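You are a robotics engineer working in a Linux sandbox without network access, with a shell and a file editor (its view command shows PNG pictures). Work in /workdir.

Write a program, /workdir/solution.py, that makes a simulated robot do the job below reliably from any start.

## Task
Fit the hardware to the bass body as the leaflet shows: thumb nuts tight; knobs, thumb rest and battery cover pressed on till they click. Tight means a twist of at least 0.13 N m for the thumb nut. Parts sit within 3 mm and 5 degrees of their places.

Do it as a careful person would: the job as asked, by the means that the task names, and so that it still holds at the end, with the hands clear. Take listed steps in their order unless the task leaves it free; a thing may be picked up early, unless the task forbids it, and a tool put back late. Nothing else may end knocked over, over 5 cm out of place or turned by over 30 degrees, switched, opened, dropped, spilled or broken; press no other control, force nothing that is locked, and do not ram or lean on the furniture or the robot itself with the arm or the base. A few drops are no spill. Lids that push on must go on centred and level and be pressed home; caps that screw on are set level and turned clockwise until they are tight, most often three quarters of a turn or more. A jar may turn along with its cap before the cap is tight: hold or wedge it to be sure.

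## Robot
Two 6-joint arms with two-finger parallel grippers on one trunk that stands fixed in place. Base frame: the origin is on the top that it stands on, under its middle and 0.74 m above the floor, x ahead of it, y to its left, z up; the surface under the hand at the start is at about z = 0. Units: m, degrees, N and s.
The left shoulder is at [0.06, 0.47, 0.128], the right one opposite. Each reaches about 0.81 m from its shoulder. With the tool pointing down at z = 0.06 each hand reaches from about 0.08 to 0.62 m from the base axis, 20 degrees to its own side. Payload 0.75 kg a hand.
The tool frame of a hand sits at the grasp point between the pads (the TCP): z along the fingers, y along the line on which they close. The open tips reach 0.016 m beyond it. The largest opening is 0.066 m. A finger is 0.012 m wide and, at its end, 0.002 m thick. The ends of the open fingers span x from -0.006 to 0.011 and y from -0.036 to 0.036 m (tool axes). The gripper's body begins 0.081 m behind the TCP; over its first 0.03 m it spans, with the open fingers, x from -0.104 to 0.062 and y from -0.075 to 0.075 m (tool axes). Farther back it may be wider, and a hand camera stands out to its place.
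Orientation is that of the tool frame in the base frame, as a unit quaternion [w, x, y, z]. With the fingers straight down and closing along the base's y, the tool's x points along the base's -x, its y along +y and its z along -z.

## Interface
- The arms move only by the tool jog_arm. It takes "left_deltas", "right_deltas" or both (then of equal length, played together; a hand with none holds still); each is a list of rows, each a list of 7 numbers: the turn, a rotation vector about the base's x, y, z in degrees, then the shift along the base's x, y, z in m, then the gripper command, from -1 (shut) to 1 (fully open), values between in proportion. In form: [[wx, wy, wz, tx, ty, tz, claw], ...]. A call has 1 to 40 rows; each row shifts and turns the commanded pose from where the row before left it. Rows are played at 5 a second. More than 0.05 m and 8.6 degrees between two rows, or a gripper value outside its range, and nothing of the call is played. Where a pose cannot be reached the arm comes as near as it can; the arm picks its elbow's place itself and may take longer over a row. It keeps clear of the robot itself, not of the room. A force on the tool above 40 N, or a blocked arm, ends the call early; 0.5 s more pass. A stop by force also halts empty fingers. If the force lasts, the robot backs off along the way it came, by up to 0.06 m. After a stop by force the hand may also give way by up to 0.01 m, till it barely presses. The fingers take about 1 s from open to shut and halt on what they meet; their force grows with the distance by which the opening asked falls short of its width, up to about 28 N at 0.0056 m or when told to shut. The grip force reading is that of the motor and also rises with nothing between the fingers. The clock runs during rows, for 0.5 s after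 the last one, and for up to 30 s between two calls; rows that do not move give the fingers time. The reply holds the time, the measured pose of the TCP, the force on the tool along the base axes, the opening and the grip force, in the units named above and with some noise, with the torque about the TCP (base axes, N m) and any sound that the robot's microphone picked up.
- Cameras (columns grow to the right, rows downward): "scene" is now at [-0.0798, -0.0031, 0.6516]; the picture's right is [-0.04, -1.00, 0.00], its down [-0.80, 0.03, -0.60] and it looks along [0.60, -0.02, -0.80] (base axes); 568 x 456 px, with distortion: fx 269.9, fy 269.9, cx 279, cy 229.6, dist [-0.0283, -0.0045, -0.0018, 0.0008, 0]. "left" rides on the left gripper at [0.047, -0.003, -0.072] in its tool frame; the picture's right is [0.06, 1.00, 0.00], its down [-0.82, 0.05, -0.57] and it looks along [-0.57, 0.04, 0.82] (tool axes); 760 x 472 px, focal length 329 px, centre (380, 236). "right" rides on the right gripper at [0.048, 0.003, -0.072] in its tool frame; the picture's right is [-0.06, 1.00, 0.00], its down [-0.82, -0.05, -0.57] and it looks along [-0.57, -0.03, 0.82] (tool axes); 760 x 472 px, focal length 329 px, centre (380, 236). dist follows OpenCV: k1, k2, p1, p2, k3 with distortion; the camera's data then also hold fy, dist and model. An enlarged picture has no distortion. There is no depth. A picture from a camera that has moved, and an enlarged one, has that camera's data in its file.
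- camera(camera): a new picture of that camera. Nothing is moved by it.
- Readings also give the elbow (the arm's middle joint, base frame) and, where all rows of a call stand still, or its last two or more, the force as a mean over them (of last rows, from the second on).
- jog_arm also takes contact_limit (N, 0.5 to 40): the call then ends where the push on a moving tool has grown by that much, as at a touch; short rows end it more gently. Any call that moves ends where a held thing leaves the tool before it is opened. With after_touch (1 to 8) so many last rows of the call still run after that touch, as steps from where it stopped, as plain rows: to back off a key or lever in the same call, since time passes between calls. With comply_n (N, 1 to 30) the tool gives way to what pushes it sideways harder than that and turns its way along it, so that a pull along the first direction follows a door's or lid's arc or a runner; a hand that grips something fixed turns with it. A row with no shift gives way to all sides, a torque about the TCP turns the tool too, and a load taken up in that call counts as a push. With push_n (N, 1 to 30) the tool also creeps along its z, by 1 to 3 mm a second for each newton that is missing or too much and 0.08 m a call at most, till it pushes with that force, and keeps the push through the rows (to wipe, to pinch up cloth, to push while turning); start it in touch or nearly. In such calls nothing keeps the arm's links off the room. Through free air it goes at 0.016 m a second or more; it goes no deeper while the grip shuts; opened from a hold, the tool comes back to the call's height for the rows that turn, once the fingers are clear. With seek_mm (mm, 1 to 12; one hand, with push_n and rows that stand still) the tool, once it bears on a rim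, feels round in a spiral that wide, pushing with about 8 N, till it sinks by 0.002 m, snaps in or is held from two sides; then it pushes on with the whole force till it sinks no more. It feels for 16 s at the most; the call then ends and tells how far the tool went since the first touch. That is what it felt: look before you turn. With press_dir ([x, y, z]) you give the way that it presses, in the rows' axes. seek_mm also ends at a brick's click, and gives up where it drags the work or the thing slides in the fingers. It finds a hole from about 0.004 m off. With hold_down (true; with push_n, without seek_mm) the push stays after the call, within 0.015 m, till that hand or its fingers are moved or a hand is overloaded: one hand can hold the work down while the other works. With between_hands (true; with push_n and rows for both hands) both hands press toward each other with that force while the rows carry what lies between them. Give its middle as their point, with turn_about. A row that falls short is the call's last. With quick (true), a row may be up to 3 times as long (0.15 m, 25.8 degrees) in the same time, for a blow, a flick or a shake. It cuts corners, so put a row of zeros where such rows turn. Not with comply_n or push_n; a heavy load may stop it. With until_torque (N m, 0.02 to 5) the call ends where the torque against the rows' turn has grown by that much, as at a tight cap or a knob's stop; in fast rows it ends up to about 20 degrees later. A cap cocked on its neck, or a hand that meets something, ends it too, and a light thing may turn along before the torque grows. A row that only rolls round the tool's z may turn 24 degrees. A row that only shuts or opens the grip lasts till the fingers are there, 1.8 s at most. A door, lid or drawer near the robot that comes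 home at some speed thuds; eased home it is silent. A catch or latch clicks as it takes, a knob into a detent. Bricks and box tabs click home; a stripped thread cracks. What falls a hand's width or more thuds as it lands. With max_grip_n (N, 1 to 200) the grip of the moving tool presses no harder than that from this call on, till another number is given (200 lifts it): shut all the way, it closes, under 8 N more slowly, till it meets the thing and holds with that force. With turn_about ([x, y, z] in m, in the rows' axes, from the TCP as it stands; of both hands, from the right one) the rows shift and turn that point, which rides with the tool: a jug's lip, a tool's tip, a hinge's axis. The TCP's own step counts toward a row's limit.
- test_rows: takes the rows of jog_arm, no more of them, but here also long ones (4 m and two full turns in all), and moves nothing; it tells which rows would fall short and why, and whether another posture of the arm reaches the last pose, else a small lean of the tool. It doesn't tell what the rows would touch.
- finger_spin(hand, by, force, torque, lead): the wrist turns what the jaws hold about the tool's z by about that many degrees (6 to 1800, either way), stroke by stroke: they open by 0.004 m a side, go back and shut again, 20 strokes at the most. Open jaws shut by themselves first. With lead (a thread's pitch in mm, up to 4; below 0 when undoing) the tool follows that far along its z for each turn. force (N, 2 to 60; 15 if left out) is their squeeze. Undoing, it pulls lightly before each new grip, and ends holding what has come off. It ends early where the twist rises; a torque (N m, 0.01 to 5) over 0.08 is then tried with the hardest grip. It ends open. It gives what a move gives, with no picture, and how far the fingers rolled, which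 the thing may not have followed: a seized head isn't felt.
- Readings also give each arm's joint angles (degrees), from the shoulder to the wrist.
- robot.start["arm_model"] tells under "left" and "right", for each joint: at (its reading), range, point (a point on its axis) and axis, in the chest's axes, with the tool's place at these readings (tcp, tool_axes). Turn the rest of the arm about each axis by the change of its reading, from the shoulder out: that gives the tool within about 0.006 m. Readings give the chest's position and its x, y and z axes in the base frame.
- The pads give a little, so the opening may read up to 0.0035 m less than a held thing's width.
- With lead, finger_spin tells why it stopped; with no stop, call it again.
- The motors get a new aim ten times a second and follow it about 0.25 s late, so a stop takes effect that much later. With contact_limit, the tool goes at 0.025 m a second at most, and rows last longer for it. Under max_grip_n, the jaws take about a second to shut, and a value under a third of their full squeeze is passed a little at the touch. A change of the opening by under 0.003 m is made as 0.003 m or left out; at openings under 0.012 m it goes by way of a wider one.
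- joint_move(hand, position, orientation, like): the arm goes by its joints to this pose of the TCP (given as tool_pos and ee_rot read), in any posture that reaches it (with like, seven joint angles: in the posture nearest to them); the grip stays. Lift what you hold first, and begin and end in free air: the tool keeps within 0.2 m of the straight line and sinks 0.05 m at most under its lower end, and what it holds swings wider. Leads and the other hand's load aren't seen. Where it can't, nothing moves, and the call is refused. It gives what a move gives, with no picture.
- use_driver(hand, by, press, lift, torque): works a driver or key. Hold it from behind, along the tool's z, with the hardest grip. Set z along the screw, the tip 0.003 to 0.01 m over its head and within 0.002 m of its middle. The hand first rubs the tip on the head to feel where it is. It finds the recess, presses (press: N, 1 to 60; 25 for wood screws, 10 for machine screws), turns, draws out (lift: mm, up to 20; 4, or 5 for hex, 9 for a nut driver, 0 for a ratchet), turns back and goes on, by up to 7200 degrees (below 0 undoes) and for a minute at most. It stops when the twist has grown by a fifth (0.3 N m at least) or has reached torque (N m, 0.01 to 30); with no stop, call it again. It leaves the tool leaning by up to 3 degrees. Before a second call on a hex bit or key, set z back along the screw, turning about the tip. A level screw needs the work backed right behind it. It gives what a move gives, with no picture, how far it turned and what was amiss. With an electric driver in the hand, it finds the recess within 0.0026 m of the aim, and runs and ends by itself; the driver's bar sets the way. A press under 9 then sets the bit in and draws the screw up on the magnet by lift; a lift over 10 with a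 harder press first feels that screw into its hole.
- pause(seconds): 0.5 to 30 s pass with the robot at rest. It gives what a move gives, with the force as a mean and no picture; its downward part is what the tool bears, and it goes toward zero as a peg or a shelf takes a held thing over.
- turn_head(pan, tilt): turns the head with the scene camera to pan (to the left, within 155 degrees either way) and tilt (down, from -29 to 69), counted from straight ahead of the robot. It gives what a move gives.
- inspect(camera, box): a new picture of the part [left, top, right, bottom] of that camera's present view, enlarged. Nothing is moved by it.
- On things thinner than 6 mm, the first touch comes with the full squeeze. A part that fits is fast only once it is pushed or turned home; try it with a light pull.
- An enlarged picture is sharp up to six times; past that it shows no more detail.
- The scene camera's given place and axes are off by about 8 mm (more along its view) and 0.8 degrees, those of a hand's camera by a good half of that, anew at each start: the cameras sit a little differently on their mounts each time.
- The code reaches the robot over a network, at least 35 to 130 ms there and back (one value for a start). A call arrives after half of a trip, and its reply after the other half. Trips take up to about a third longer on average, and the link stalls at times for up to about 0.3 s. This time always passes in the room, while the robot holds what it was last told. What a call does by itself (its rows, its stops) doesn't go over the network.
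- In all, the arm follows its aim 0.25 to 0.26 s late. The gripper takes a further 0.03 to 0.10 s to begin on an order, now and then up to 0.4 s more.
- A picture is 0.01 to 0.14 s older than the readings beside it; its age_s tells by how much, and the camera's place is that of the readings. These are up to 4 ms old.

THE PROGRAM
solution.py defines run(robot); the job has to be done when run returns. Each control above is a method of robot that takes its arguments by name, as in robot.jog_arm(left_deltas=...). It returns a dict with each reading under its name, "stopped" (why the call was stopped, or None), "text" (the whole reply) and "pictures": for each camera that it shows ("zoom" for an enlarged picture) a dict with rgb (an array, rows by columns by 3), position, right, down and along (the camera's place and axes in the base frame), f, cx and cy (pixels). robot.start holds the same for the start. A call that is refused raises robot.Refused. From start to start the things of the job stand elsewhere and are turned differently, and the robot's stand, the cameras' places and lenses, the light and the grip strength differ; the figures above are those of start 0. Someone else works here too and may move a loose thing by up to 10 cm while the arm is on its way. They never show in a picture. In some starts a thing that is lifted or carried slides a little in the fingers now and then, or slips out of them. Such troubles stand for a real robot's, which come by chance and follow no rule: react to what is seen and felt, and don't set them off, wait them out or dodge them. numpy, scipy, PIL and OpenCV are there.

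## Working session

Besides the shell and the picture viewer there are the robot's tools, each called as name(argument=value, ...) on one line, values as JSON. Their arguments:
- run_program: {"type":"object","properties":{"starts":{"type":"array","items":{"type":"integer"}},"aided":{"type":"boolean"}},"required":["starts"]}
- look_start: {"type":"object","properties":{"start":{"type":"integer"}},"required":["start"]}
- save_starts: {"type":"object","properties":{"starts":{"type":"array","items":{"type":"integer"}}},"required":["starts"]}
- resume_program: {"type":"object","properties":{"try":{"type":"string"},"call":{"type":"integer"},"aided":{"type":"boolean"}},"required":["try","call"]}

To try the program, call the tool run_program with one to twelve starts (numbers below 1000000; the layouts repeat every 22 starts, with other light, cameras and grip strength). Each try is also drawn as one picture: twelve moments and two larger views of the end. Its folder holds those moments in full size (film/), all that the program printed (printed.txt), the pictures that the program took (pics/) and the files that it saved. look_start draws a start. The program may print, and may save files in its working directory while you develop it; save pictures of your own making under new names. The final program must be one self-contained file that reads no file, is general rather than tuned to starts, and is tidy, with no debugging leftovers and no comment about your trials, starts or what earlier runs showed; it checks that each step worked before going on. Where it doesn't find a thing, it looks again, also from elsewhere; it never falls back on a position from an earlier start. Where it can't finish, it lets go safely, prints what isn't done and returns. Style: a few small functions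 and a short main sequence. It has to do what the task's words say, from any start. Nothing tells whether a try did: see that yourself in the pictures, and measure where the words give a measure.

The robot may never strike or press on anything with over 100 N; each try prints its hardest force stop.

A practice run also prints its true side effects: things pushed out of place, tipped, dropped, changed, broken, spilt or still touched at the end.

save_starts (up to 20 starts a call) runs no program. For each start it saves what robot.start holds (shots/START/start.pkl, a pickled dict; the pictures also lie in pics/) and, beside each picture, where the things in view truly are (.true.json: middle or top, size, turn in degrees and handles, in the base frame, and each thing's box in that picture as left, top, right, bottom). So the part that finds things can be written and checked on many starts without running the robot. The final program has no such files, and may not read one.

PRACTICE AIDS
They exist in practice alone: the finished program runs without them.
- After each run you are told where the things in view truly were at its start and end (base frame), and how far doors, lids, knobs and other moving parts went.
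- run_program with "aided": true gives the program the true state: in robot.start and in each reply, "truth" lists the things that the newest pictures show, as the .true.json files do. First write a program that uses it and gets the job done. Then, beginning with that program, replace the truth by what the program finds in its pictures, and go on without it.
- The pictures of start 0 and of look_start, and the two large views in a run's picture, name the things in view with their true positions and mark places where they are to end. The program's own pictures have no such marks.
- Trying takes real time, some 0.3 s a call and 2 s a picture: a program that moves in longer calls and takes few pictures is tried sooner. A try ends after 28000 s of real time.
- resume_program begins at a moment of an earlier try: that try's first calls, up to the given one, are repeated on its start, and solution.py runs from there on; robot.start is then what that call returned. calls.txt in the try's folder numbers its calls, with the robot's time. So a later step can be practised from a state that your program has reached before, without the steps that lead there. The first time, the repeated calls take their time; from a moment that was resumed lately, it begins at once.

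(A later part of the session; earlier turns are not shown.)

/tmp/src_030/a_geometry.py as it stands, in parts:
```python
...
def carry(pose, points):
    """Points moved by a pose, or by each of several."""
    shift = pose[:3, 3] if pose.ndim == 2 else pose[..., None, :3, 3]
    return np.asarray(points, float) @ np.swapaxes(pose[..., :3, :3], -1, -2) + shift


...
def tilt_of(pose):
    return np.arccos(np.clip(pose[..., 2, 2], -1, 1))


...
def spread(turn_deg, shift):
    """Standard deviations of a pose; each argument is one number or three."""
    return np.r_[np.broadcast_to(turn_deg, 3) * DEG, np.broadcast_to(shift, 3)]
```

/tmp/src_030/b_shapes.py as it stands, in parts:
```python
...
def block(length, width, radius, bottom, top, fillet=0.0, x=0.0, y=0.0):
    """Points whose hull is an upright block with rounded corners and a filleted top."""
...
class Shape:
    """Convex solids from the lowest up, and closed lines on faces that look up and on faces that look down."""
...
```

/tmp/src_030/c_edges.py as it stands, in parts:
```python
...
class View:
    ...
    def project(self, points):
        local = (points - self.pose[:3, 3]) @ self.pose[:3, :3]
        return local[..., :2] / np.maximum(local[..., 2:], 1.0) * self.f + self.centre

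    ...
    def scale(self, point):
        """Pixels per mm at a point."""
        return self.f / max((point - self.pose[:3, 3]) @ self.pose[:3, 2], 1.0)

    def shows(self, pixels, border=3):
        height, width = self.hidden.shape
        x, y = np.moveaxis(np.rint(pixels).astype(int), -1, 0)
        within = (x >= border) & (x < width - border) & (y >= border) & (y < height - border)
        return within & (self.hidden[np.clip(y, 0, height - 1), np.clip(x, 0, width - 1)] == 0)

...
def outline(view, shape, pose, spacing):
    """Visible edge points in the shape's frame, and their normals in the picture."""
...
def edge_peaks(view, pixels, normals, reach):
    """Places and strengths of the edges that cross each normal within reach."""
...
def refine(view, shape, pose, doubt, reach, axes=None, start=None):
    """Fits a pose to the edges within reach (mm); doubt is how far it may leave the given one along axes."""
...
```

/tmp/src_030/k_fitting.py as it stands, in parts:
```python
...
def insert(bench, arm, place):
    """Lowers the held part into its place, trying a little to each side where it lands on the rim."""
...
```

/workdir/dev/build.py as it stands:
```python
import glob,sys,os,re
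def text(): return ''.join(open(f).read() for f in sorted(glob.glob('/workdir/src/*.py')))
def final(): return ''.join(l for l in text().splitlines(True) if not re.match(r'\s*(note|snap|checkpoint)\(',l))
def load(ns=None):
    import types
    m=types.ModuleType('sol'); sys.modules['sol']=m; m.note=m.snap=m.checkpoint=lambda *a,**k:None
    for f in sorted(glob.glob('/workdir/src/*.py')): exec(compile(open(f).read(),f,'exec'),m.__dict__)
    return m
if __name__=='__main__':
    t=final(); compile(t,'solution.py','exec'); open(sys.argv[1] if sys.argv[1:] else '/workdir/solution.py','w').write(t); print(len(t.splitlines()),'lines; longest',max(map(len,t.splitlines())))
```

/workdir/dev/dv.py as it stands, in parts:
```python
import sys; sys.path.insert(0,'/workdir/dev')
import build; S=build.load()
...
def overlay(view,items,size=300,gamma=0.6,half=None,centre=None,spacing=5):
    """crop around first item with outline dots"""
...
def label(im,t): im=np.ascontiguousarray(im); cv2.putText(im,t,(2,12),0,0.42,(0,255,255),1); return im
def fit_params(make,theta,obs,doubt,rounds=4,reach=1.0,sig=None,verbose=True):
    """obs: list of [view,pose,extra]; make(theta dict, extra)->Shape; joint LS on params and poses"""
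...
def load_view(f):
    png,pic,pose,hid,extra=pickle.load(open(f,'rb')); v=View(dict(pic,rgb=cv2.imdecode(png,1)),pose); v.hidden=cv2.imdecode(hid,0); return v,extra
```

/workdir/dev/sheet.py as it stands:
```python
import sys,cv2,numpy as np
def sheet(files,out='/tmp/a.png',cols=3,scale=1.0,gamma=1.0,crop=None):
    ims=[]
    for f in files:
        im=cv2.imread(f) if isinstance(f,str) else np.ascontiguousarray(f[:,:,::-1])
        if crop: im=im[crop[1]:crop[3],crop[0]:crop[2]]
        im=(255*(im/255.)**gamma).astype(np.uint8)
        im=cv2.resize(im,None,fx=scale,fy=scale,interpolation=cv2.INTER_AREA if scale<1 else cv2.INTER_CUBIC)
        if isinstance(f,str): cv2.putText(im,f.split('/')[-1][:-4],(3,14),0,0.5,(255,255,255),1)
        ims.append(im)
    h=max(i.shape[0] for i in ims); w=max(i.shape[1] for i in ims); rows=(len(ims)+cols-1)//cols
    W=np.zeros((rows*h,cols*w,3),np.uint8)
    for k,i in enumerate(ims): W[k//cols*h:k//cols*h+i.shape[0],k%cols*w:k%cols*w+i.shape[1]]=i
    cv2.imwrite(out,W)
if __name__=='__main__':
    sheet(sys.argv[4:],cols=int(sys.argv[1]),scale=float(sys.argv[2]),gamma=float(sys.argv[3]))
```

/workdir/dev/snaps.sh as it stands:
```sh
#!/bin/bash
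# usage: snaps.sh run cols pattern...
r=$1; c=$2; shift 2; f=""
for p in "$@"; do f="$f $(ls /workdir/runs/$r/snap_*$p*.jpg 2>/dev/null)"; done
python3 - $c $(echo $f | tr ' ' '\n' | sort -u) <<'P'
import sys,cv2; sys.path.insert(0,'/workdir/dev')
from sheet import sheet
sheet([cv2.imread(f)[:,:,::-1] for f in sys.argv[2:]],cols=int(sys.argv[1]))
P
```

```bash
cd /workdir; cat > /tmp/tmark.py <<'P'
import sys; sys.path.insert(0,'/workdir/dev')
from dv import *
from multiprocessing import Pool
K={k.name:k for k in KINDS}
def marks(v,kind,p):
    sh_=kind.shape; sc=v.scale(p[:3,3]); sp=np.clip(sc,2.5,6)
    P,n=outline(v,sh_,p,sp); P0,_=outline(v,Shape(sh_.solids),p,sp); P,n=P[len(P0):],n[len(P0):]
    if len(P)<5: return None
    u=v.project(carry(p,P)); ok=v.shows(u); u,n=u[ok],n[ok]
    if len(u)<5: return None
    pl,st=edge_peaks(v,u,n,4); b=np.argmax(st*np.exp(-.5*(pl/0.7)**2),1); r=np.arange(len(u)); d,s=pl[r,b],st[r,b]
    close=np.exp(-.5*(d/max(.8,.25*sc))**2)
    return np.mean(close*s*s/(s*s+.05**2)), len(u)*sp/sc
def job(f):
    try: v,ex=load_view(f)
    except Exception: return
    if len(ex[0])!=1 or ex[0][0] not in K: return
    kind=K[ex[0][0]]; p=ex[1][0]; a=refine(v,kind.shape,p,spread(1,3),1.5)
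    if a.support<0.5: return
    m=marks(v,kind,a.pose)
    return kind.name,f.split('runs/')[1].replace('start','').replace('view_','')[:-4],round(tilt_of(a.pose)/DEG),a.support,m
fs=[f for f in sorted(glob.glob('/workdir/runs/0*/view_*_part.pkl')+glob.glob('/workdir/runs/0*/view_*_close.pkl')) if int(f.split('view_')[1][:4])<1500 and f.split('runs/')[1][:3]>='026']
print(len(fs),os.cpu_count())
with Pool() as P: R=[r for r in P.map(job,fs,20) if r]
for n in K:
    r=sorted([x for x in R if x[0]==n and x[4]],key=lambda x:x[4][0])
    if r: print(n,len(r),'pct',np.percentile([x[4][0] for x in r],[5,10,25,50,90]),'len',np.median([x[4][1] for x in r]).round(), '\n    ',' '.join(f'{x[1]}/t{x[2]}:{x[4][0]:.2f}' for x in r[:12]))
P
time python3 /tmp/tmark.py
```

```text
1260 2
battery 100 pct [0.58 0.6  0.81 0.89 0.97] len 83.0 
     027_27/0247_close/t180:0.27 027_27/0099_close/t180:0.31 027_27/0272_close/t118:0.33 030_46/0385_close/t44:0.53 027_27/0142_close/t0:0.56 028_33/0067_part/t1:0.58 027_27/0077_close/t2:0.58 030_46/0347_close/t1:0.59 028_33/0065_close/t1:0.59 030_46/0349_part/t1:0.59 030_37/0079_part/t0:0.61 030_46/0407_close/t0:0.62
preamp 75 pct [0.33 0.5  0.95 0.97 0.99] len 61.0 
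     028_33/0195_close/t89:0.30 028_33/0238_part/t89:0.32 028_33/0235_close/t89:0.33 028_33/0158_part/t90:0.33 028_33/0280_part/t89:0.33 028_33/0277_close/t89:0.33 028_33/0198_part/t90:0.35 028_33/0320_part/t87:0.43 028_39/0175_close/t1:0.60 030_52/0208_part/t89:0.85 028_27/0108_part/t1:0.88 030_27/0136_part/t1:0.91
pickup 102 pct [0.87 0.9  0.94 0.96 0.99] len 245.0 
     028_34/0435_close/t1:0.75 028_34/0442_close/t1:0.78 028_27/0186_part/t0:0.83 028_34/0236_close/t1:0.84 030_27/0204_part/t0:0.86 030_23/0205_part/t0:0.87 027_27/0440_part/t0:0.88 028_34/0227_close/t1:0.88 026_31/0198_part/t0:0.89 030_25/0183_part/t0:0.90 030_27/0171_part/t0:0.90 027_41/0220_part/t0:0.90
control plate 45 pct [0.45 0.47 0.57 0.61 0.74] len 16.0 
     030_46/0182_close/t14:0.15 030_27/0259_close/t60:0.26 027_27/0458_part/t0:0.45 030_23/0226_part/t0:0.46 028_27/0206_part/t0:0.47 030_27/0223_part/t0:0.48 027_39/0218_part/t1:0.50 028_36/0214_close/t0:0.50 030_46/0127_part/t0:0.52 028_36/0185_part/t1:0.53 028_36/0216_part/t0:0.56 026_31/0243_part/t1:0.57
bridge plate 102 pct [0.55 0.64 0.69 0.74 0.86] len 414.0 
     028_33/0742_part/t1:0.50 028_33/0843_close/t7:0.52 027_37/0228_close/t1:0.53 028_38/0363_close/t4:0.53 028_33/0640_part/t1:0.54 028_33/0781_part/t1:0.54 027_41/0494_close/t1:0.63 027_41/0372_close/t0:0.63 027_41/0616_close/t1:0.63 030_52/0310_part/t26:0.64 028_33/0572_part/t1:0.64 027_41/0509_close/t0:0.64
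thumb nut 147 pct [0.63 0.74 0.82 0.89 0.94] len 86.0 
     026_33/0728_close/t179:0.11 026_33/0853_close/t1:0.48 028_37/0570_part/t1:0.49 028_35/0335_part/t86:0.59 026_33/0749_close/t0:0.61 026_33/1042_close/t90:0.62 026_33/0887_close/t56:0.62 026_33/0808_close/t89:0.62 026_33/0769_close/t0:0.63 028_38/0489_close/t1:0.65 028_37/0568_close/t1:0.68 026_33/0690_part/t0:0.72
saddle 117 pct [0.74 0.92 0.96 0.97 0.98] len 98.0 
     027_27/1149_part/t1:0.21 028_27/0810_close/t0:0.26 027_27/1135_part/t90:0.30 027_27/0895_part/t89:0.37 027_27/0881_part/t89:0.39 027_27/0868_part/t89:0.42 027_33/0893_part/t1:0.82 027_27/1228_part/t1:0.82 027_33/0992_close/t0:0.84 027_33/0960_close/t15:0.86 027_33/0976_close/t14:0.87 030_37/0809_part/t90:0.90
knob 24 pct [0.3  0.33 0.39 0.82 0.84] len 14.0 
     028_35/1053_close/t179:0.29 028_35/1367_close/t180:0.29 028_35/1080_close/t179:0.31 028_35/1066_close/t179:0.37 028_35/1078_close/t179:0.37 028_35/1086_close/t180:0.38 028_35/1255_close/t179:0.39 028_35/1084_close/t179:0.42 028_35/1369_close/t179:0.44 027_27/1412_part/t89:0.81 027_27/1342_part/t89:0.82 027_27/1316_part/t89:0.82
thumb rest 25 pct [0.58 0.66 0.82 0.91 0.96] len 38.0 
     026_28/1169_part/t1:0.56 030_25/0836_part/t1:0.56 030_47/0069_part/t90:0.64 030_34/1158_part/t1:0.68 030_47/0047_part/t1:0.71 030_47/0066_close/t91:0.72 028_36/1015_part/t1:0.82 027_35/0855_part/t1:0.85 026_31/0903_part/t0:0.87 030_47/0126_close/t2:0.87 030_37/0983_part/t0:0.89 030_47/0085_close/t0:0.89
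real	0m17.811s
user	0m29.521s
sys	0m3.189s
```

```bash
cd /workdir; awk '$1>=220 && $1<=300' runs/030_start27/log.txt | grep -v "settle\|  down\|  body" | cut -c1-200; dev/snaps.sh 030_start27 4 0223_part 023?_ 024?_ 025?_close 026?_close 027?_close
```

```text
220 480s   fitted pickup 0.85 0.88 [0.07 0.02 0.37] [-0.01  0.11 -0.13]
220 480s   TRUTH [374. -70.  40.] 93.00 0 [26. 54.]
220 480s CK 4
220 480s LEG control plate right 37.80 0.00 fit (249.7 -528.5 0.0 66.4°) (270.2 -113.3 28.0 92.9°) 0.00
223 487s   sight control plate 0.72 0.21 0.73 [ 0.22 -0.11 -0.3 ] [1.43 2.27 0.25]
226 495s   grip 37.50 37.80 24.90 [-0.09  0.01  0.32] [ 0.03 -0.28  0.25]
228 500s    > jog_arm stopped in row 5 (right hand): the held thing left the tool 
228 500s TROUBLE control plate stopped in row 5 (right hand): the held thing left the tool; the commanded pose is now the measured one
245 518s   again [0. 0. 0.] [0. 0. 0.]
259 548s   examine control plate 0.58 0.38 0.79 (222.5 -555.4 10.0 -116.3°) 60.48 -7.16
261 557s   examine control plate 0.68 0.55 0.82 (240.6 -520.8 11.5 -116.3°) 61.34 -5.56
261 557s LEG control plate right 32.00 0.00 turn (238.4 -521.2 17.0 -116.3°) (120.1 -210.3 18.9 -56.3°) 1.63
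263 568s   sight control plate 0.80 0.27 0.76 [ 1.22  1.6  -0.01] [ 2.01  0.65 -6.66]
266 576s   grip 31.90 32.00 24.70 [-0.08 -0.04 -0.  ] [ 0.24 -1.39  0.28]
269 583s   held 0.70 0.71 0.69 [-1.86 -0.42 -0.14] [ 0.48 -0.14 -0.37] [-1.95 -0.78 -0.17] [ 0.42 -0.15 -0.14]
271 588s   laid [-0.14  0.39 -0.18] [-0.39  1.19 -1.14]
285 607s   again [0. 0. 0.] [0. 0. 0.]
```

View /tmp/a.png

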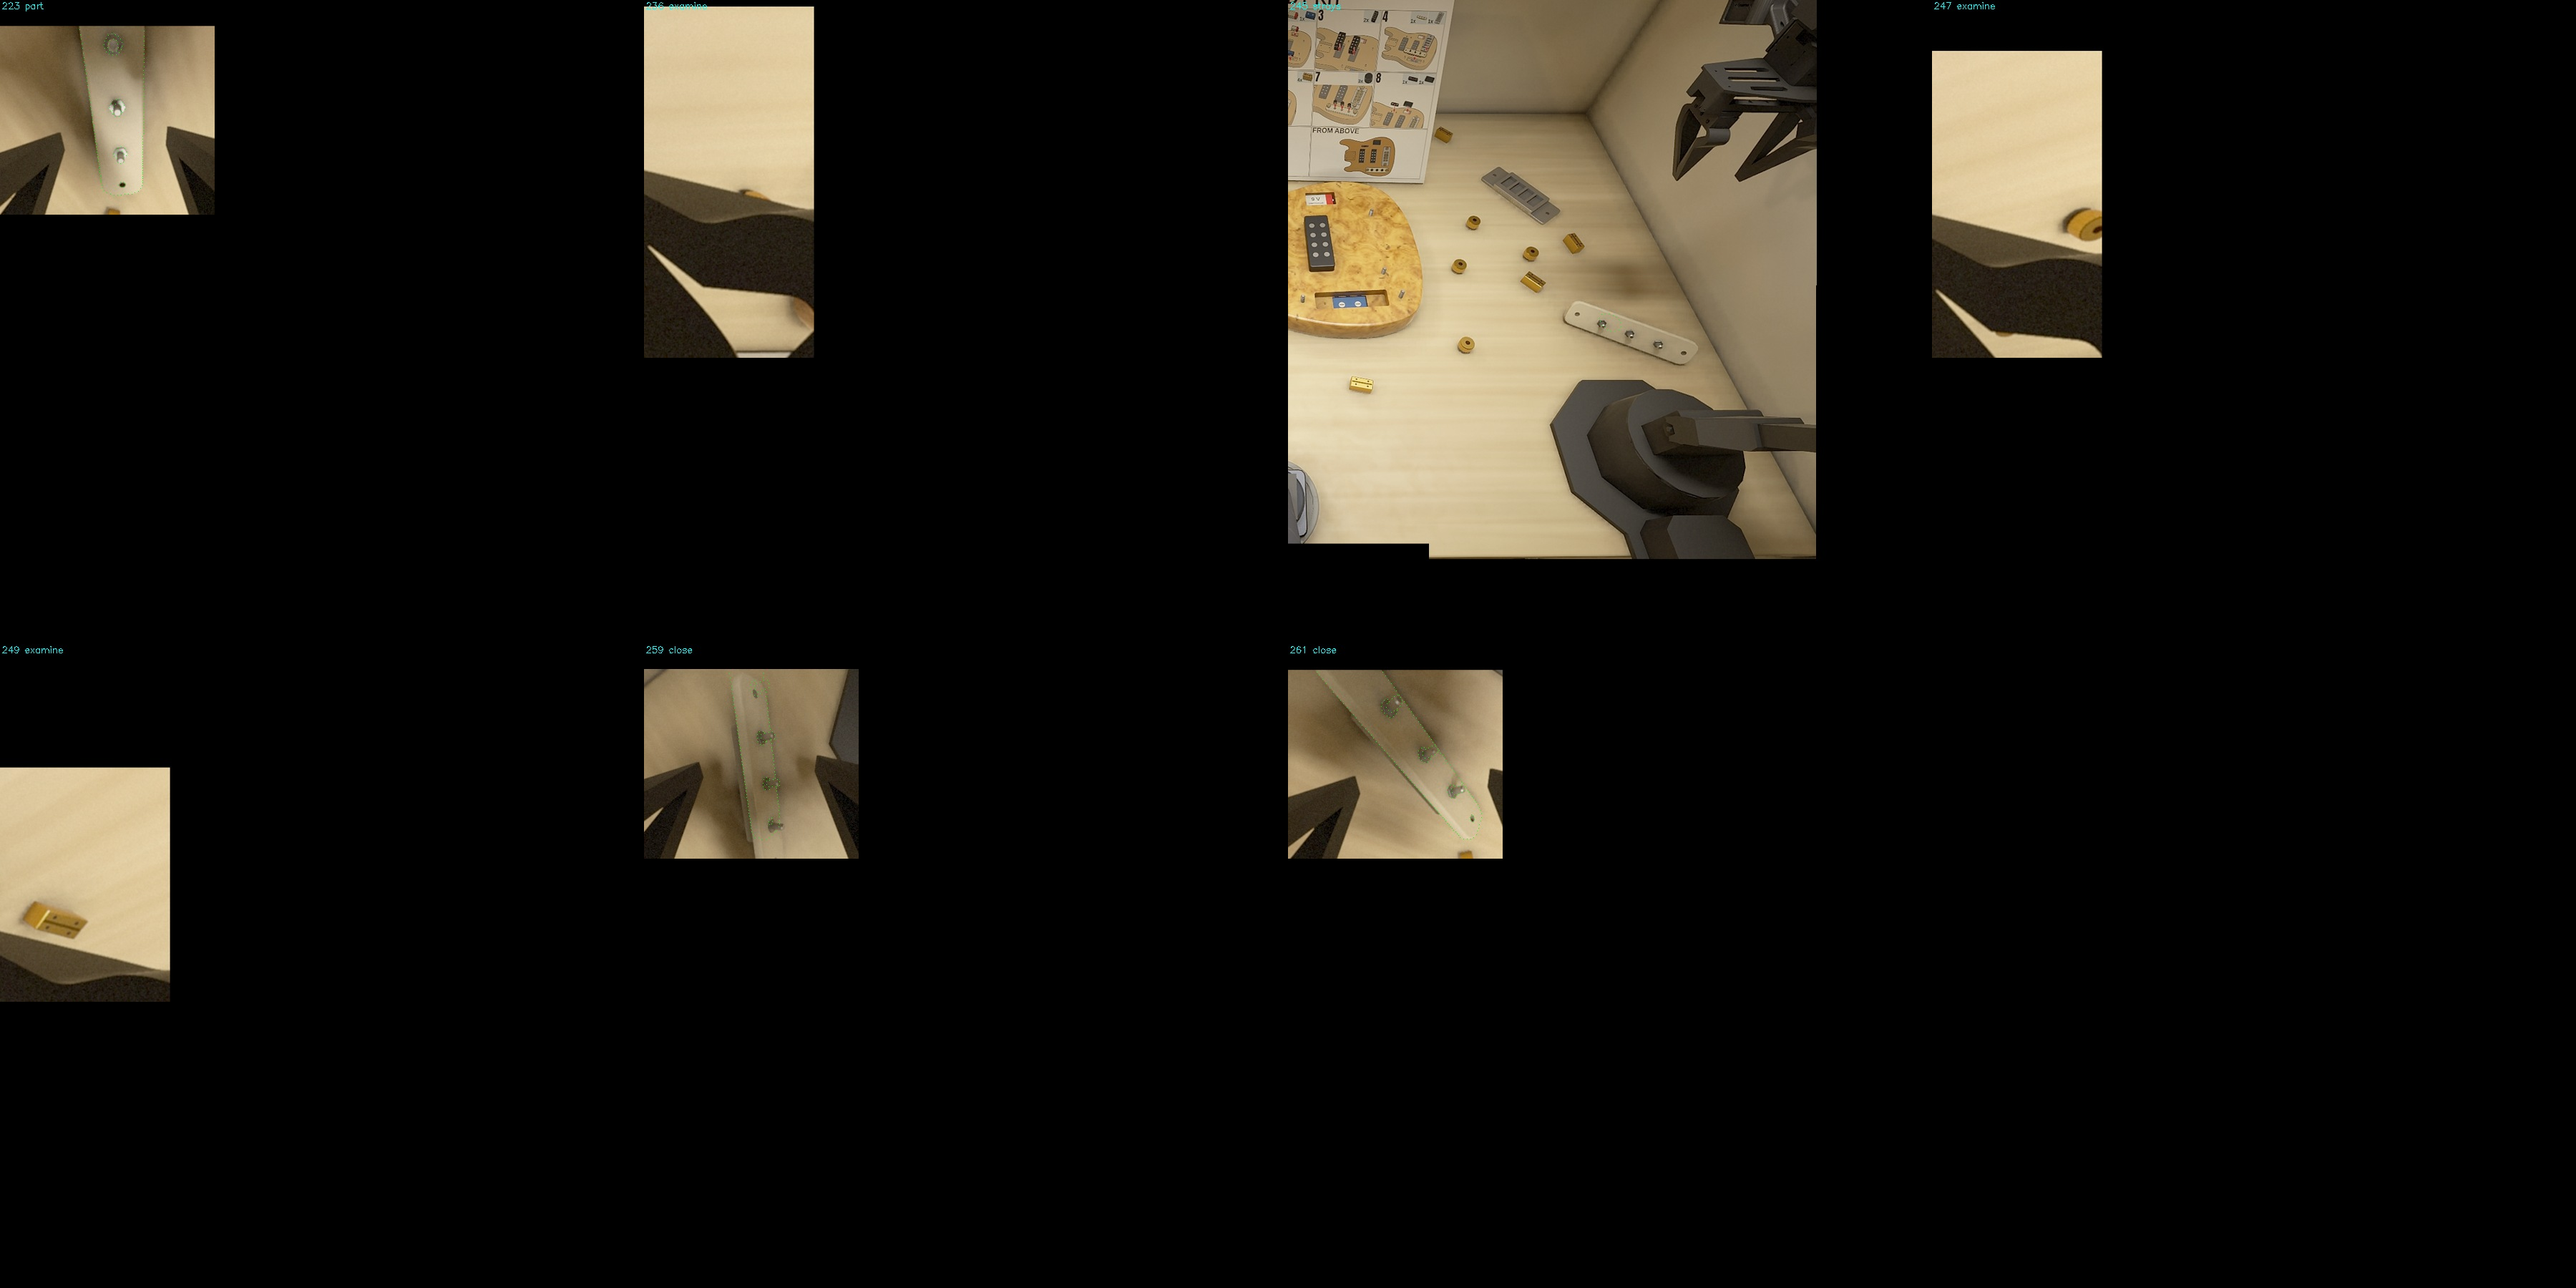

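```bash
cd /workdir; ls runs/030_start27 | grep "view_02[5-9]\|view_03" | tr '\n' ' '; python3 - <<'P'
import sys,cv2,glob; sys.path.insert(0,'/workdir/dev')
from dv import *
ims=[]
for f in ['0259_close','0261_close','0263_part','0269_held','0278_examine','0287_examine']:
    g=glob.glob(f'runs/030_start27/view_{f}.pkl')
    if not g: continue
    v,ex=load_view(g[0]); ims.append(label(cv2.resize(v.rgb,(760,472)),f))
sheet(ims,cols=2)
P
```

```text
view_0251_examine.pkl view_0253_examine.pkl view_0255_examine.pkl view_0257_examine.pkl view_0259_close.pkl view_0261_close.pkl view_0263_part.pkl view_0269_held.pkl view_0276_examine.pkl view_0285_strays.pkl view_0287_examine.pkl view_0289_examine.pkl view_0291_examine.pkl view_0293_examine.pkl view_0295_examine.pkl view_0297_examine.pkl view_0299_examine.pkl view_0301_examine.pkl view_0303_close.pkl view_0305_examine.pkl view_0307_examine.pkl view_0309_examine.pkl view_0311_examine.pkl view_0314_fitted.pkl view_0316_examine.pkl view_0318_examine.pkl view_0320_examine.pkl view_0322_examine.pkl view_0324_examine.pkl view_0326_examine.pkl view_0328_examine.pkl view_0330_examine.pkl view_0332_examine.pkl view_0334_examine.pkl view_0336_examine.pkl view_0338_examine.pkl view_0340_examine.pkl view_0342_examine.pkl view_0344_examine.pkl view_0346_examine.pkl view_0350_examine.pkl view_0353_examine.pkl view_0355_examine.pkl view_0357_examine.pkl view_0359_examine.pkl view_0361_examine.pkl view_0363_examine.pkl view_0365_examine.pkl view_0367_examine.pkl view_0370_examine.pkl view_0373_examine.pkl view_0375_examine.pkl view_0377_examine.pkl view_0379_examine.pkl view_0381_examine.pkl view_0384_examine.pkl view_0386_examine.pkl view_0388_examine.pkl view_0391_examine.pkl view_0393_examine.pkl view_0396_examine.pkl view_0398_examine.pkl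 
```

View /tmp/a.png

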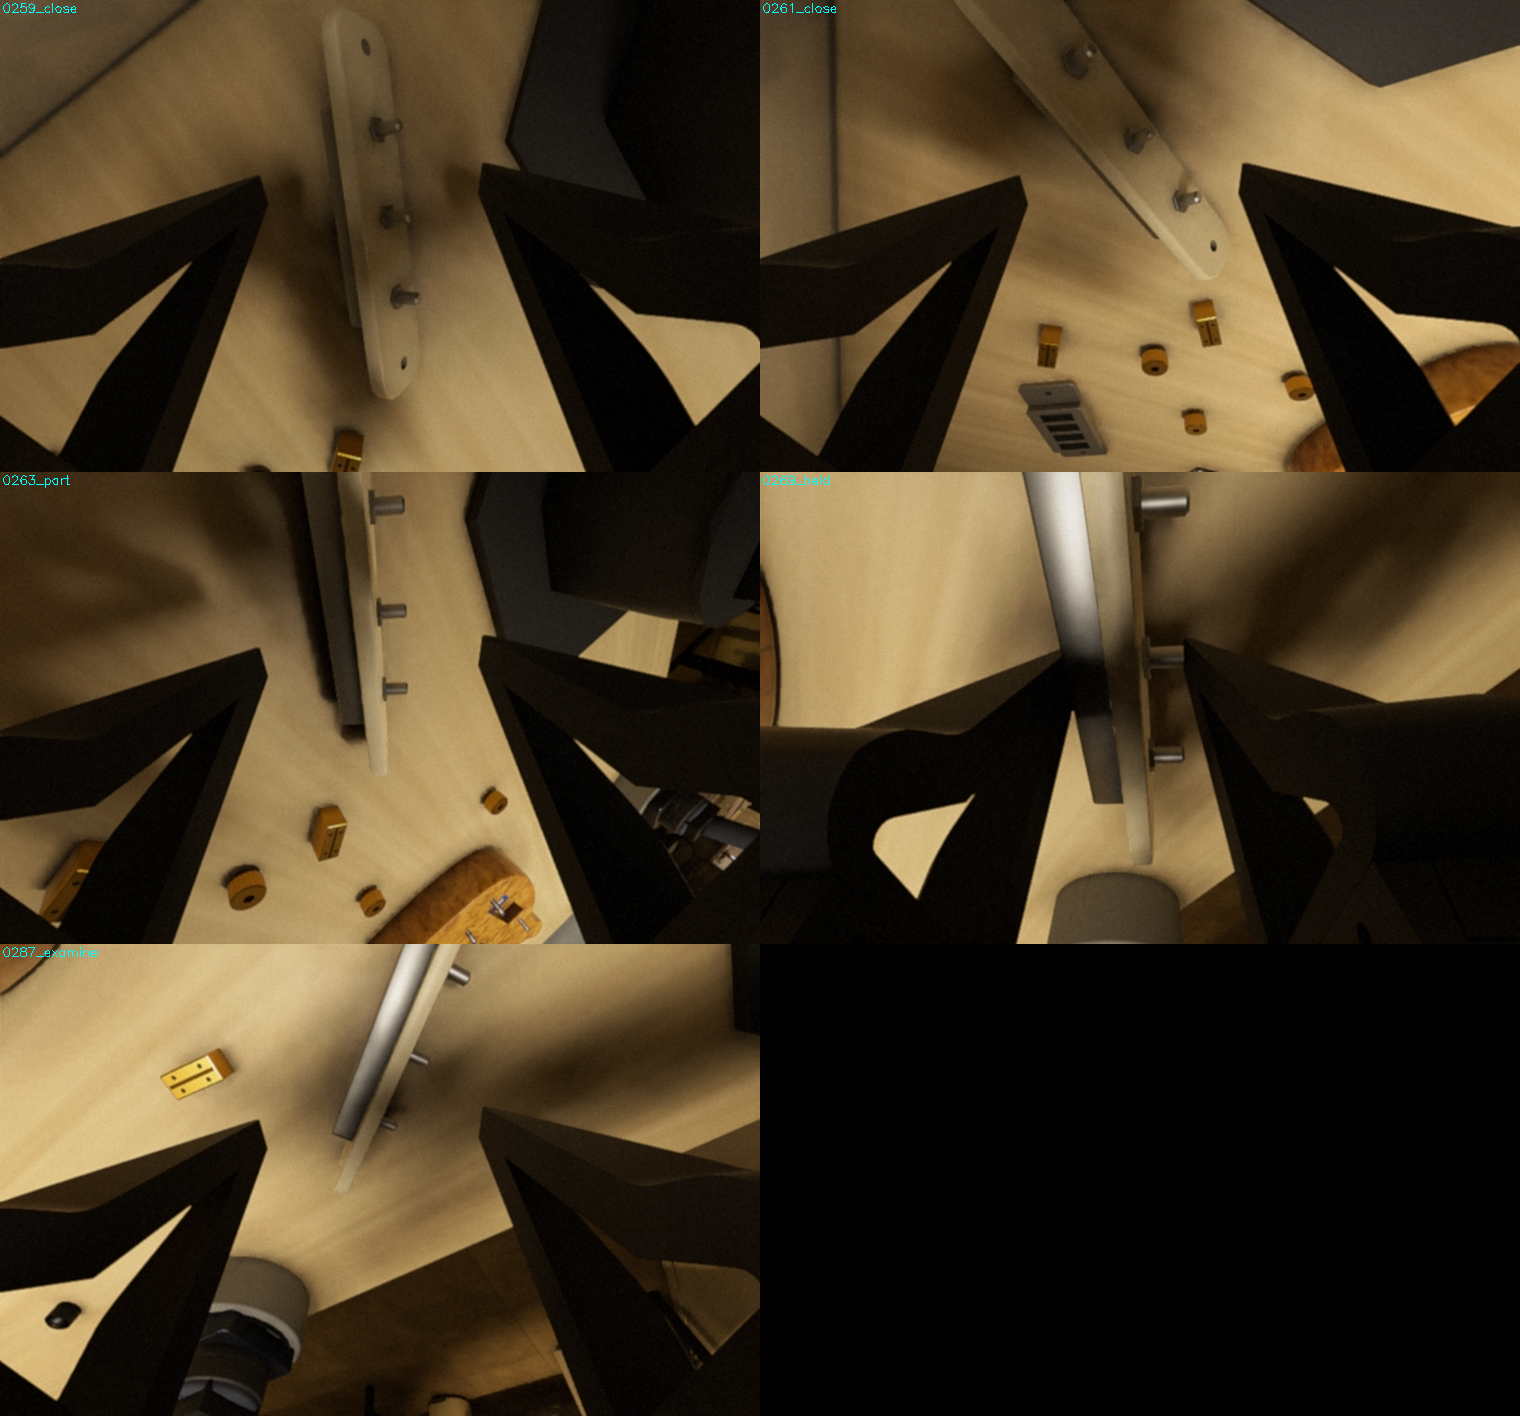

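```bash
cd /workdir; cat > /tmp/t3.py <<'P'
import sys; sys.path.insert(0,'/workdir/dev')
from dv import *
kind=[k for k in KINDS if k.name=='control plate'][0]; old=kind.shape
def make(t,_): return Shape([block(t['L'],t['W'],0.5,t['b'],12)]+old.solids,old.marks)
obs=[]
for f in ['0259_close','0261_close','0263_part','0269_held']:
    v,ex=load_view(f'runs/030_start27/view_{f}.pkl'); obs.append([v,ex[1][0],None])
t=fit_params(make,dict(L=104,W=26,b=0),obs,spread(2,3),5,1.5)
sheet([overlay(o[0],[(make(t,0),o[1])],size=600) for o in obs],cols=2); print([tilt_of(o[1])/DEG for o in obs])
P
python3 /tmp/t3.py;  awk '$1>=470 && $1<=793' runs/030_start34/log.txt | grep -v "settle\|  down\|  body\|after\|regrip" | cut -c1-170 | head -90
```

```text
L=103.99(0.85) W=23.25(0.45) b=-0.25(0.12) | sup [0.57 0.7  0.8  0.75]
[np.float64(60.461506401699864), np.float64(60.79043635822401), np.float64(59.403869589529826), np.float64(87.81521200700865)]
470 929s   fitted thumb nut 0.86 1.00 [-0.09  0.09 -0.08] [-0.46 -0.16  1.42]
470 929s CK 8
470 929s LEG thumb nut right 20.20 0.00 fit (221.9 -299.4 0.0 0.1°) (144.2 31.3 45.0 96.3°) 0.61
472 933s   sight thumb nut 0.81 0.32 1.00 [-0.08  0.26  0.33] [-2.23 -0.   -0.58]
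475 940s   grip 19.70 20.20 33.00 [ 0.37 -0.11 -0.4 ] [0.38 0.36 0.8 ]
479 946s   held 0.89 0.90 0.79 [ 0.44  0.46 -0.01] [ 0.92 -0.03 -0.01] [0.47 0.68 0.06] [ 1.04 -0.03 -0.11]
492 978s   aimed (0, 0) [-0.02 -0.05 -0.  ] [-0.34 -0.63 -2.73]
493 979s   pushed [-0.04  0.05 -0.06] [0.06 0.5  7.03] [-0.5, 0.9, 15.7]
495 979s   held 0.88 0.88 0.74 [-0.04  0.2   0.06] [ 0.21  0.01 -0.05] [-0.17  0.41  0.22] [ 0.34  0.06 -0.18]
495 979s   IN 6.82 [-0.3  -0.02  0.04] [ 0.01 -0.4   6.78]
496 982s   stroke 5.72 19.40 [-0.17, -0.13, 0.04] 157.42 False (144.1 32.1 70.8 103.0°)
500 985s   fitted thumb nut 0.87 1.00 [0.23 0.19 0.06] [0.18 0.09 5.76]
507 1001s   grip 19.30 [0.07 0.17 0.16] [1.16 0.03 0.12]
507 1001s   roll -70.00 160.00 0.18
509 1004s   stroke 5.40 19.40 [-0.18, -0.12, 0.06] 157.09 False (143.9 32.3 72.3 103.7°)
515 1011s   fitted thumb nut 0.88 1.00 [ 0.02 -0.26  0.04] [ 0.17 -0.29  5.52]
521 1024s   grip 19.70 [0.09 0.05 0.05] [-0.4  -0.55  1.99]
521 1024s   roll -70.00 160.00 0.10
523 1028s   stroke 5.08 19.40 [-0.25, -0.05, 0.02] 157.70 False (144.1 30.7 69.7 102.9°)
527 1031s   lifted [ 0.1  -0.62  1.98]
532 1037s   fitted thumb nut 0.88 1.00 [ 0.02 -0.41 -0.02] [ 0.22 -0.27  5.34]
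537 1048s   grip 19.60 [0.12 0.25 0.02] [ 1.04  0.22 -0.1 ]
537 1048s   roll -70.00 160.00 0.28
539 1051s   stroke 4.76 19.40 [-0.24, -0.06, 0.02] 157.41 False (143.3 31.5 71.8 103.4°)
545 1057s   fitted thumb nut 0.88 1.00 [ 0.14 -0.33  0.03] [ 0.23 -0.24  5.05]
550 1068s   grip 19.40 [0.22 0.02 0.19] [1.67 1.04 1.77]
550 1068s   roll -70.00 160.00 0.22
552 1071s   stroke 4.45 19.40 [-0.2, -0.04, -0.04] 157.63 False (143.0 30.5 70.1 103.1°)
558 1078s   fitted thumb nut 0.88 1.00 [ 0.02 -0.14 -0.03] [ 0.38 -0.31  4.85]
566 1096s   grip 19.70 [ 0.47 -0.15  0.05] [0.63 0.16 2.12]
566 1096s   roll -70.00 160.00 0.49
568 1099s   stroke 4.12 19.40 [-0.21, -0.11, 0.06] 158.02 False (143.3 29.0 69.9 102.8°)
574 1106s   fitted thumb nut 0.88 1.00 [-0.04 -0.27  0.07] [ 0.27 -0.22  4.38]
582 1124s   grip 19.70 [0.22 0.2  0.15] [ 1.01 -0.1   2.45]
582 1124s   roll -70.00 160.00 0.30
584 1127s   stroke 3.80 19.40 [-0.21, 0.02, 0.01] 158.19 False (142.9 28.5 67.5 102.6°)
588 1131s   lifted [-0.18 -0.01  2.87]
592 1133s   fitted thumb nut 0.82 1.00 [-0.23  0.49  0.03] [0.05 0.5  5.68]
598 1147s   grip 19.40 [-0.07  0.08  0.37] [ 0.2  -0.25 -0.01]
598 1147s   roll -70.00 160.00 0.11
600 1150s   stroke 3.48 19.40 [-0.21, -0.07, -0.01] 157.69 False (143.2 26.4 70.5 103.0°)
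606 1156s   fitted thumb nut 0.88 1.00 [ 0.16 -0.12  0.05] [ 0.03 -0.26  3.43]
614 1174s   grip 19.70 [0.   0.15 0.12] [ 0.3  -0.31  0.5 ]
614 1174s   roll -70.00 160.00 0.15
616 1177s   stroke 3.16 19.40 [-0.13, -0.13, 0.01] 157.66 False (143.0 26.6 69.2 103.2°)
620 1181s   lifted [0.47 0.83 2.62]
624 1184s   fitted thumb nut 0.80 1.00 [-0.1   0.17  0.08] [0.15 0.29 4.29]
630 1197s   grip 19.60 [ 0.15  0.03 -0.08] [0.65 0.03 0.86]
630 1197s   roll -70.00 160.00 0.15
632 1201s   stroke 2.84 19.40 [-0.11, -0.16, 0.05] 157.68 False (142.8 27.7 69.3 103.0°)
636 1204s   lifted [0.35 1.06 3.07]
640 1207s   fitted thumb nut 0.82 1.00 [-0.12 -0.14 -0.04] [0.28 0.5  4.63]
645 1218s   grip 19.60 [ 0.31 -0.18 -0.  ] [ 0.54 -0.14 -0.52]
645 1218s   roll -70.00 160.00 0.36
647 1222s   stroke 2.52 19.40 [-0.08, -0.18, 0.01] 158.13 False (143.0 26.5 69.4 102.5°)
651 1225s   lifted [ 0.05 -0.13  2.29]
655 1227s   fitted thumb nut 0.86 1.00 [ 0.48 -0.3   0.04] [0.38 0.22 3.01]
663 1246s   grip 19.60 [-0.    0.05  0.12] [-0.02 -1.17 -0.77]
663 1246s   roll -70.00 160.00 0.05
665 1249s   stroke 2.20 19.40 [-0.26, -0.13, 0.06] 157.76 False (143.3 25.7 70.4 102.7°)
671 1256s   fitted thumb nut 0.88 1.00 [-0.01 -0.35  0.03] [ 0.29 -0.4   2.74]
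676 1267s   grip 19.40 [0.06 0.25 0.2 ] [0.98 0.17 0.87]
676 1267s   roll -70.00 160.00 0.25
678 1269s   stroke 1.88 19.40 [-0.18, -0.07, -0.01] 157.34 False (142.9 27.4 69.5 103.4°)
682 1273s   lifted [0.57 1.08 2.56]
686 1276s   fitted thumb nut 0.85 1.00 [ 0.33 -0.23  0.02] [0.3  0.15 2.21]
693 1292s   grip 19.70 [-0.07 -0.34  0.04] [ 0.44 -0.11  2.01]
693 1292s   roll -70.00 160.00 0.34
695 1296s   stroke 1.56 19.40 [-0.23, -0.06, 0.04] 157.83 False (142.9 27.0 68.8 102.6°)
699 1299s   lifted [0.54 2.79 5.17]
703 1302s   fitted thumb nut 0.85 1.00 [ 0.25  0.1  -0.05] [0.23 0.21 2.31]
710 1318s   grip 19.40 [-0.02  0.06  0.1 ] [1.47 0.22 0.18]
710 1318s   roll -70.00 160.00 0.06
712 1321s   stroke 1.24 19.40 [-0.21, -0.09, 0.04] 157.22 False (142.8 27.5 70.2 103.4°)
718 1328s   fitted thumb nut 0.89 1.00 [-0.12 -0.16 -0.06] [ 0.19 -0.34  1.61]
724 1341s   grip 19.70 [-0.05  0.06  0.09] [-0.15 -0.89  1.14]
724 1341s   roll -70.00 160.00 0.08
726 1345s   stroke 0.92 19.60 [-0.3, -0.13, 0.04] 157.61 False (143.6 23.4 68.8 102.8°)
730 1348s   lifted [0.11 0.5  4.34]
734 1351s   fitted thumb nut 0.86 1.00 [ 0.53 -0.14  0.01] [0.33 0.23 1.51]
743 1372s   grip 19.40 [-0.14 -0.31 -0.04] [ 0.83 -0.01 -0.95]
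743 1372s   roll -70.00 160.00 0.34
745 1379s   stroke 0.60 19.10 [-0.11, -0.08, 0.03] 157.73 False (143.1 25.5 71.3 102.5°)
749 1386s TROUBLE thumb nut the thumb nut does not get tight
758 1402s   fitted thumb nut 0.85 1.00 [-0.39 -0.38  0.01] [-0.41 -0.19  2.48]
765 1414s   grip 19.70 [ 0.13 -0.04  0.03] [ 0.15 -0.46  1.94]
765 1414s   roll -70.00 160.00 0.14
767 1419s   stroke 0.28 19.70 [-0.3, 0.05, 0.05] 159.29 False (142.6 24.8 68.2 102.9°)
771 1423s   lifted [1.91 0.35 1.02]
774 1432s    > jog_arm stopped in row 20 (right hand): the torque grew by the amount asked 
```

View /tmp/a.png

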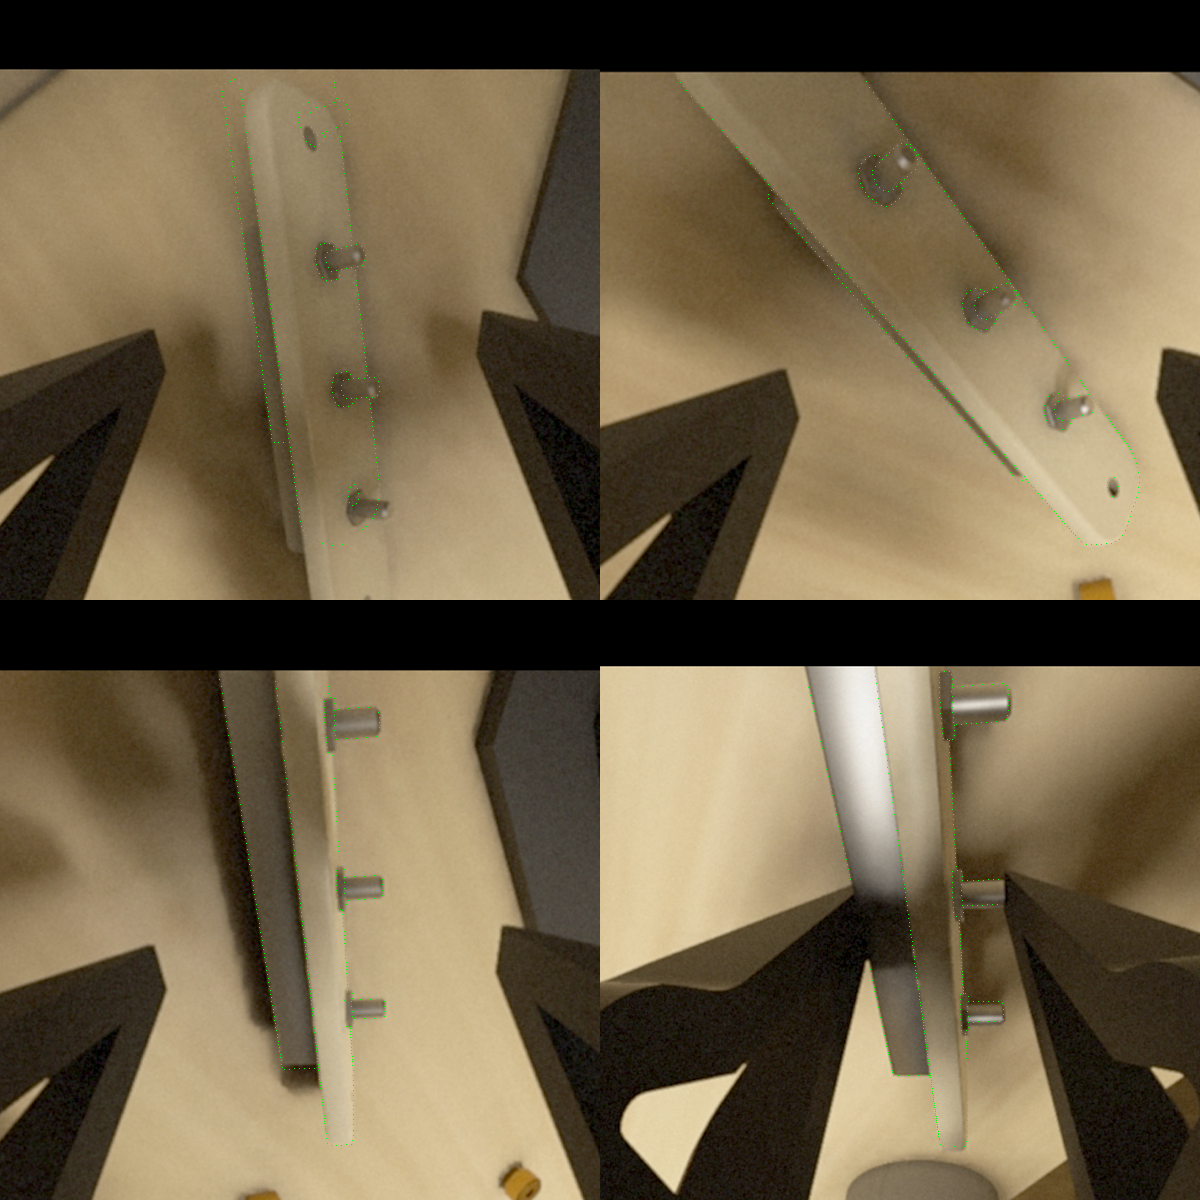

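```bash
cd /workdir; awk '$1>=500 && $1<=560' runs/030_start34/log.txt | cut -c1-170 ; echo; awk '$1>=792 && $1<=835' runs/030_start41/log.txt | cut -c1-220
```

```text
500 985s   fitted thumb nut 0.87 1.00 [0.23 0.19 0.06] [0.18 0.09 5.76]
502 991s   body 175 [0.11 0.07 0.05] [0.45 0.14 1.  ]
505 999s   settle 2 [ 0.09 -0.1   0.06] [ 0.06 -0.37  1.07]
506 1000s   down [ 0.19 -0.07  0.11] [ 0.36  0.54 -0.73]
507 1001s   grip 19.30 [0.07 0.17 0.16] [1.16 0.03 0.12]
507 1001s   roll -70.00 160.00 0.18
509 1004s   stroke 5.40 19.40 [-0.18, -0.12, 0.06] 157.09 False (143.9 32.3 72.3 103.7°)
510 1004s   body 172 [0.03 0.09 0.06] [-0.77 -0.13  0.7 ]
510 1004s   after [-0.43 -0.78  0.08]
511 1008s   regrip [0. 0. 0.] [ 0.42 -2.13  6.42]
514 1011s   body 51 [0.1  0.1  0.13] [0.19 0.1  0.72]
515 1011s   fitted thumb nut 0.88 1.00 [ 0.02 -0.26  0.04] [ 0.17 -0.29  5.52]
517 1016s   body 219 [ 0.12  0.04 -0.03] [ 0.09 -0.32  1.13]
519 1021s   settle 1 [ 0.22  0.12 -0.02] [0.18 0.11 0.8 ]
520 1023s   down [0.22 0.12 0.09] [-0.75 -0.62 -0.29]
521 1024s   grip 19.70 [0.09 0.05 0.05] [-0.4  -0.55  1.99]
521 1024s   roll -70.00 160.00 0.10
523 1028s   stroke 5.08 19.40 [-0.25, -0.05, 0.02] 157.70 False (144.1 30.7 69.7 102.9°)
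524 1028s   body 169 [0.01 0.22 0.1 ] [-0.12  0.44  0.59]
524 1028s   after [-0.55  0.38  2.7 ]
527 1031s   lifted [ 0.1  -0.62  1.98]
528 1034s   regrip [0. 0. 0.] [ 3.53 -1.58  6.7 ]
531 1037s   body 63 [0.15 0.27 0.11] [ 0.07 -0.33  0.3 ]
532 1037s   fitted thumb nut 0.88 1.00 [ 0.02 -0.41 -0.02] [ 0.22 -0.27  5.34]
534 1042s   body 229 [ 0.14  0.07 -0.05] [ 0.26 -0.34  1.08]
535 1045s   settle 0 [ 0.14 -0.08 -0.14] [ 0.11  0.39 -0.41]
536 1047s   down [ 0.13  0.   -0.  ] [ 0.85  0.27 -0.36]
537 1048s   grip 19.60 [0.12 0.25 0.02] [ 1.04  0.22 -0.1 ]
537 1048s   roll -70.00 160.00 0.28
539 1051s   stroke 4.76 19.40 [-0.24, -0.06, 0.02] 157.41 False (143.3 31.5 71.8 103.4°)
540 1051s   body 161 [0.05 0.1  0.23] [-0.49  0.49  0.89]
540 1051s   after [-0.23 -1.57  0.17]
541 1054s   regrip [0. 0. 0.] [ 5.48 -2.1   7.54]
544 1057s   body 57 [0.11 0.2  0.1 ] [ 0.34 -0.69  0.57]
545 1057s   fitted thumb nut 0.88 1.00 [ 0.14 -0.33  0.03] [ 0.23 -0.24  5.05]
547 1062s   body 205 [ 0.19  0.12 -0.07] [-0.08 -0.3   1.15]
548 1065s   settle 0 [ 0.09  0.05 -0.02] [-0.51  0.49 -1.73]
549 1067s   down [0.18 0.03 0.2 ] [1.49 1.07 1.45]
550 1068s   grip 19.40 [0.22 0.02 0.19] [1.67 1.04 1.77]
550 1068s   roll -70.00 160.00 0.22
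552 1071s   stroke 4.45 19.40 [-0.2, -0.04, -0.04] 157.63 False (143.0 30.5 70.1 103.1°)
553 1071s   body 162 [-0.03  0.15  0.12] [-0.39 -0.21  0.47]
553 1071s   after [-0.08 -2.2   1.3 ]
554 1075s   regrip [0. 0. 0.] [ 5.64 -2.3   6.91]
557 1078s   body 44 [-0.01  0.05  0.15] [0.33 0.26 0.9 ]
558 1078s   fitted thumb nut 0.88 1.00 [ 0.02 -0.14 -0.03] [ 0.38 -0.31  4.85]
560 1083s   body 196 [ 0.14  0.07 -0.07] [ 0.02 -0.33  1.36]

792 1578s   fitted saddle 0.97 1.00 [-0.   -0.02  0.03] [-0.09  0.49 -0.06]
792 1578s   TRUTH [430. -63.  53.] 177.00 0 [45. 62.]
792 1578s CK 13
792 1578s LEG saddle right 30.00 8.00 fit (175.9 -414.9 0.0 -73.5°) (435.1 -43.5 45.0 176.8°) 1.79
795 1585s   sight saddle 0.94 0.43 1.00 [-0.1  -0.   -0.52] [-0.99  0.37  0.43]
800 1598s   settle 4 [0.06 0.08 0.03] [-0.95 -0.38 -2.3 ]
801 1599s    > jog_arm  {'right hand out of reach, ': "row 3 (row 3: the arm would meet the robot's body; short by 0.003 m and 0.0 degrees)"}
801 1599s   down [0.09 0.06 0.03] [ -2.2   -0.87 -12.97]
801 1599s TROUBLE saddle the hand does not get there
806 1607s LEG saddle right 30.00 8.00 fit (174.9 -414.5 0.4 -74.0°) (435.1 -43.5 45.0 176.8°) 3.29
808 1611s   sight saddle 0.93 0.38 1.00 [-0.02 -0.   -0.03] [ 0.08 -0.01 -0.05]
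811 1619s   settle 2 [-0.07  0.01 -0.02] [-0.53 -0.71 -0.37]
812 1620s    > jog_arm  {'right hand out of reach, ': "row 3 (row 3: the arm would meet the robot's body; short by 0.003 m and 0.0 degrees)"}
812 1620s   down [-0.01 -0.07  0.07] [ -1.72  -0.95 -11.55]
812 1620s TROUBLE saddle the hand does not get there
817 1628s LEG saddle right 30.00 8.00 fit (175.0 -414.5 0.4 -74.0°) (435.1 -43.5 45.0 176.8°) 4.79
819 1632s   sight saddle 0.95 0.38 1.00 [-0.02 -0.07 -0.01] [-0.05  0.23  0.37]
822 1640s   settle 2 [-0.01  0.1  -0.09] [-0.66  0.22 -0.88]
823 1641s    > jog_arm  {'right hand out of reach, ': "row 3 (row 3: the arm would meet the robot's body; short by 0.003 m and 0.0 degrees)"}
823 1641s   down [ 0.01  0.03 -0.09] [ -1.93  -0.12 -12.36]
823 1641s TROUBLE saddle the hand does not get there
828 1650s LEG saddle right 30.00 40.00 relay (175.0 -414.3 0.7 -74.0°) (110.0 -160.8 0.0 120.0°) 5.29
830 1653s   sight saddle 0.89 0.45 1.00 [-0.31  0.44  0.15] [ 0.26 -0.06 -1.08]
832 1659s   settle 1 [-0.   -0.05  0.03] [ 0.12 -0.71 -1.91]
833 1661s   down [0.42 0.14 0.02] [-0.48  0.48  0.57]
834 1662s   grip 28.90 30.00 33.50 [0.4  0.01 0.08] [-0.09  0.35  0.71]
```

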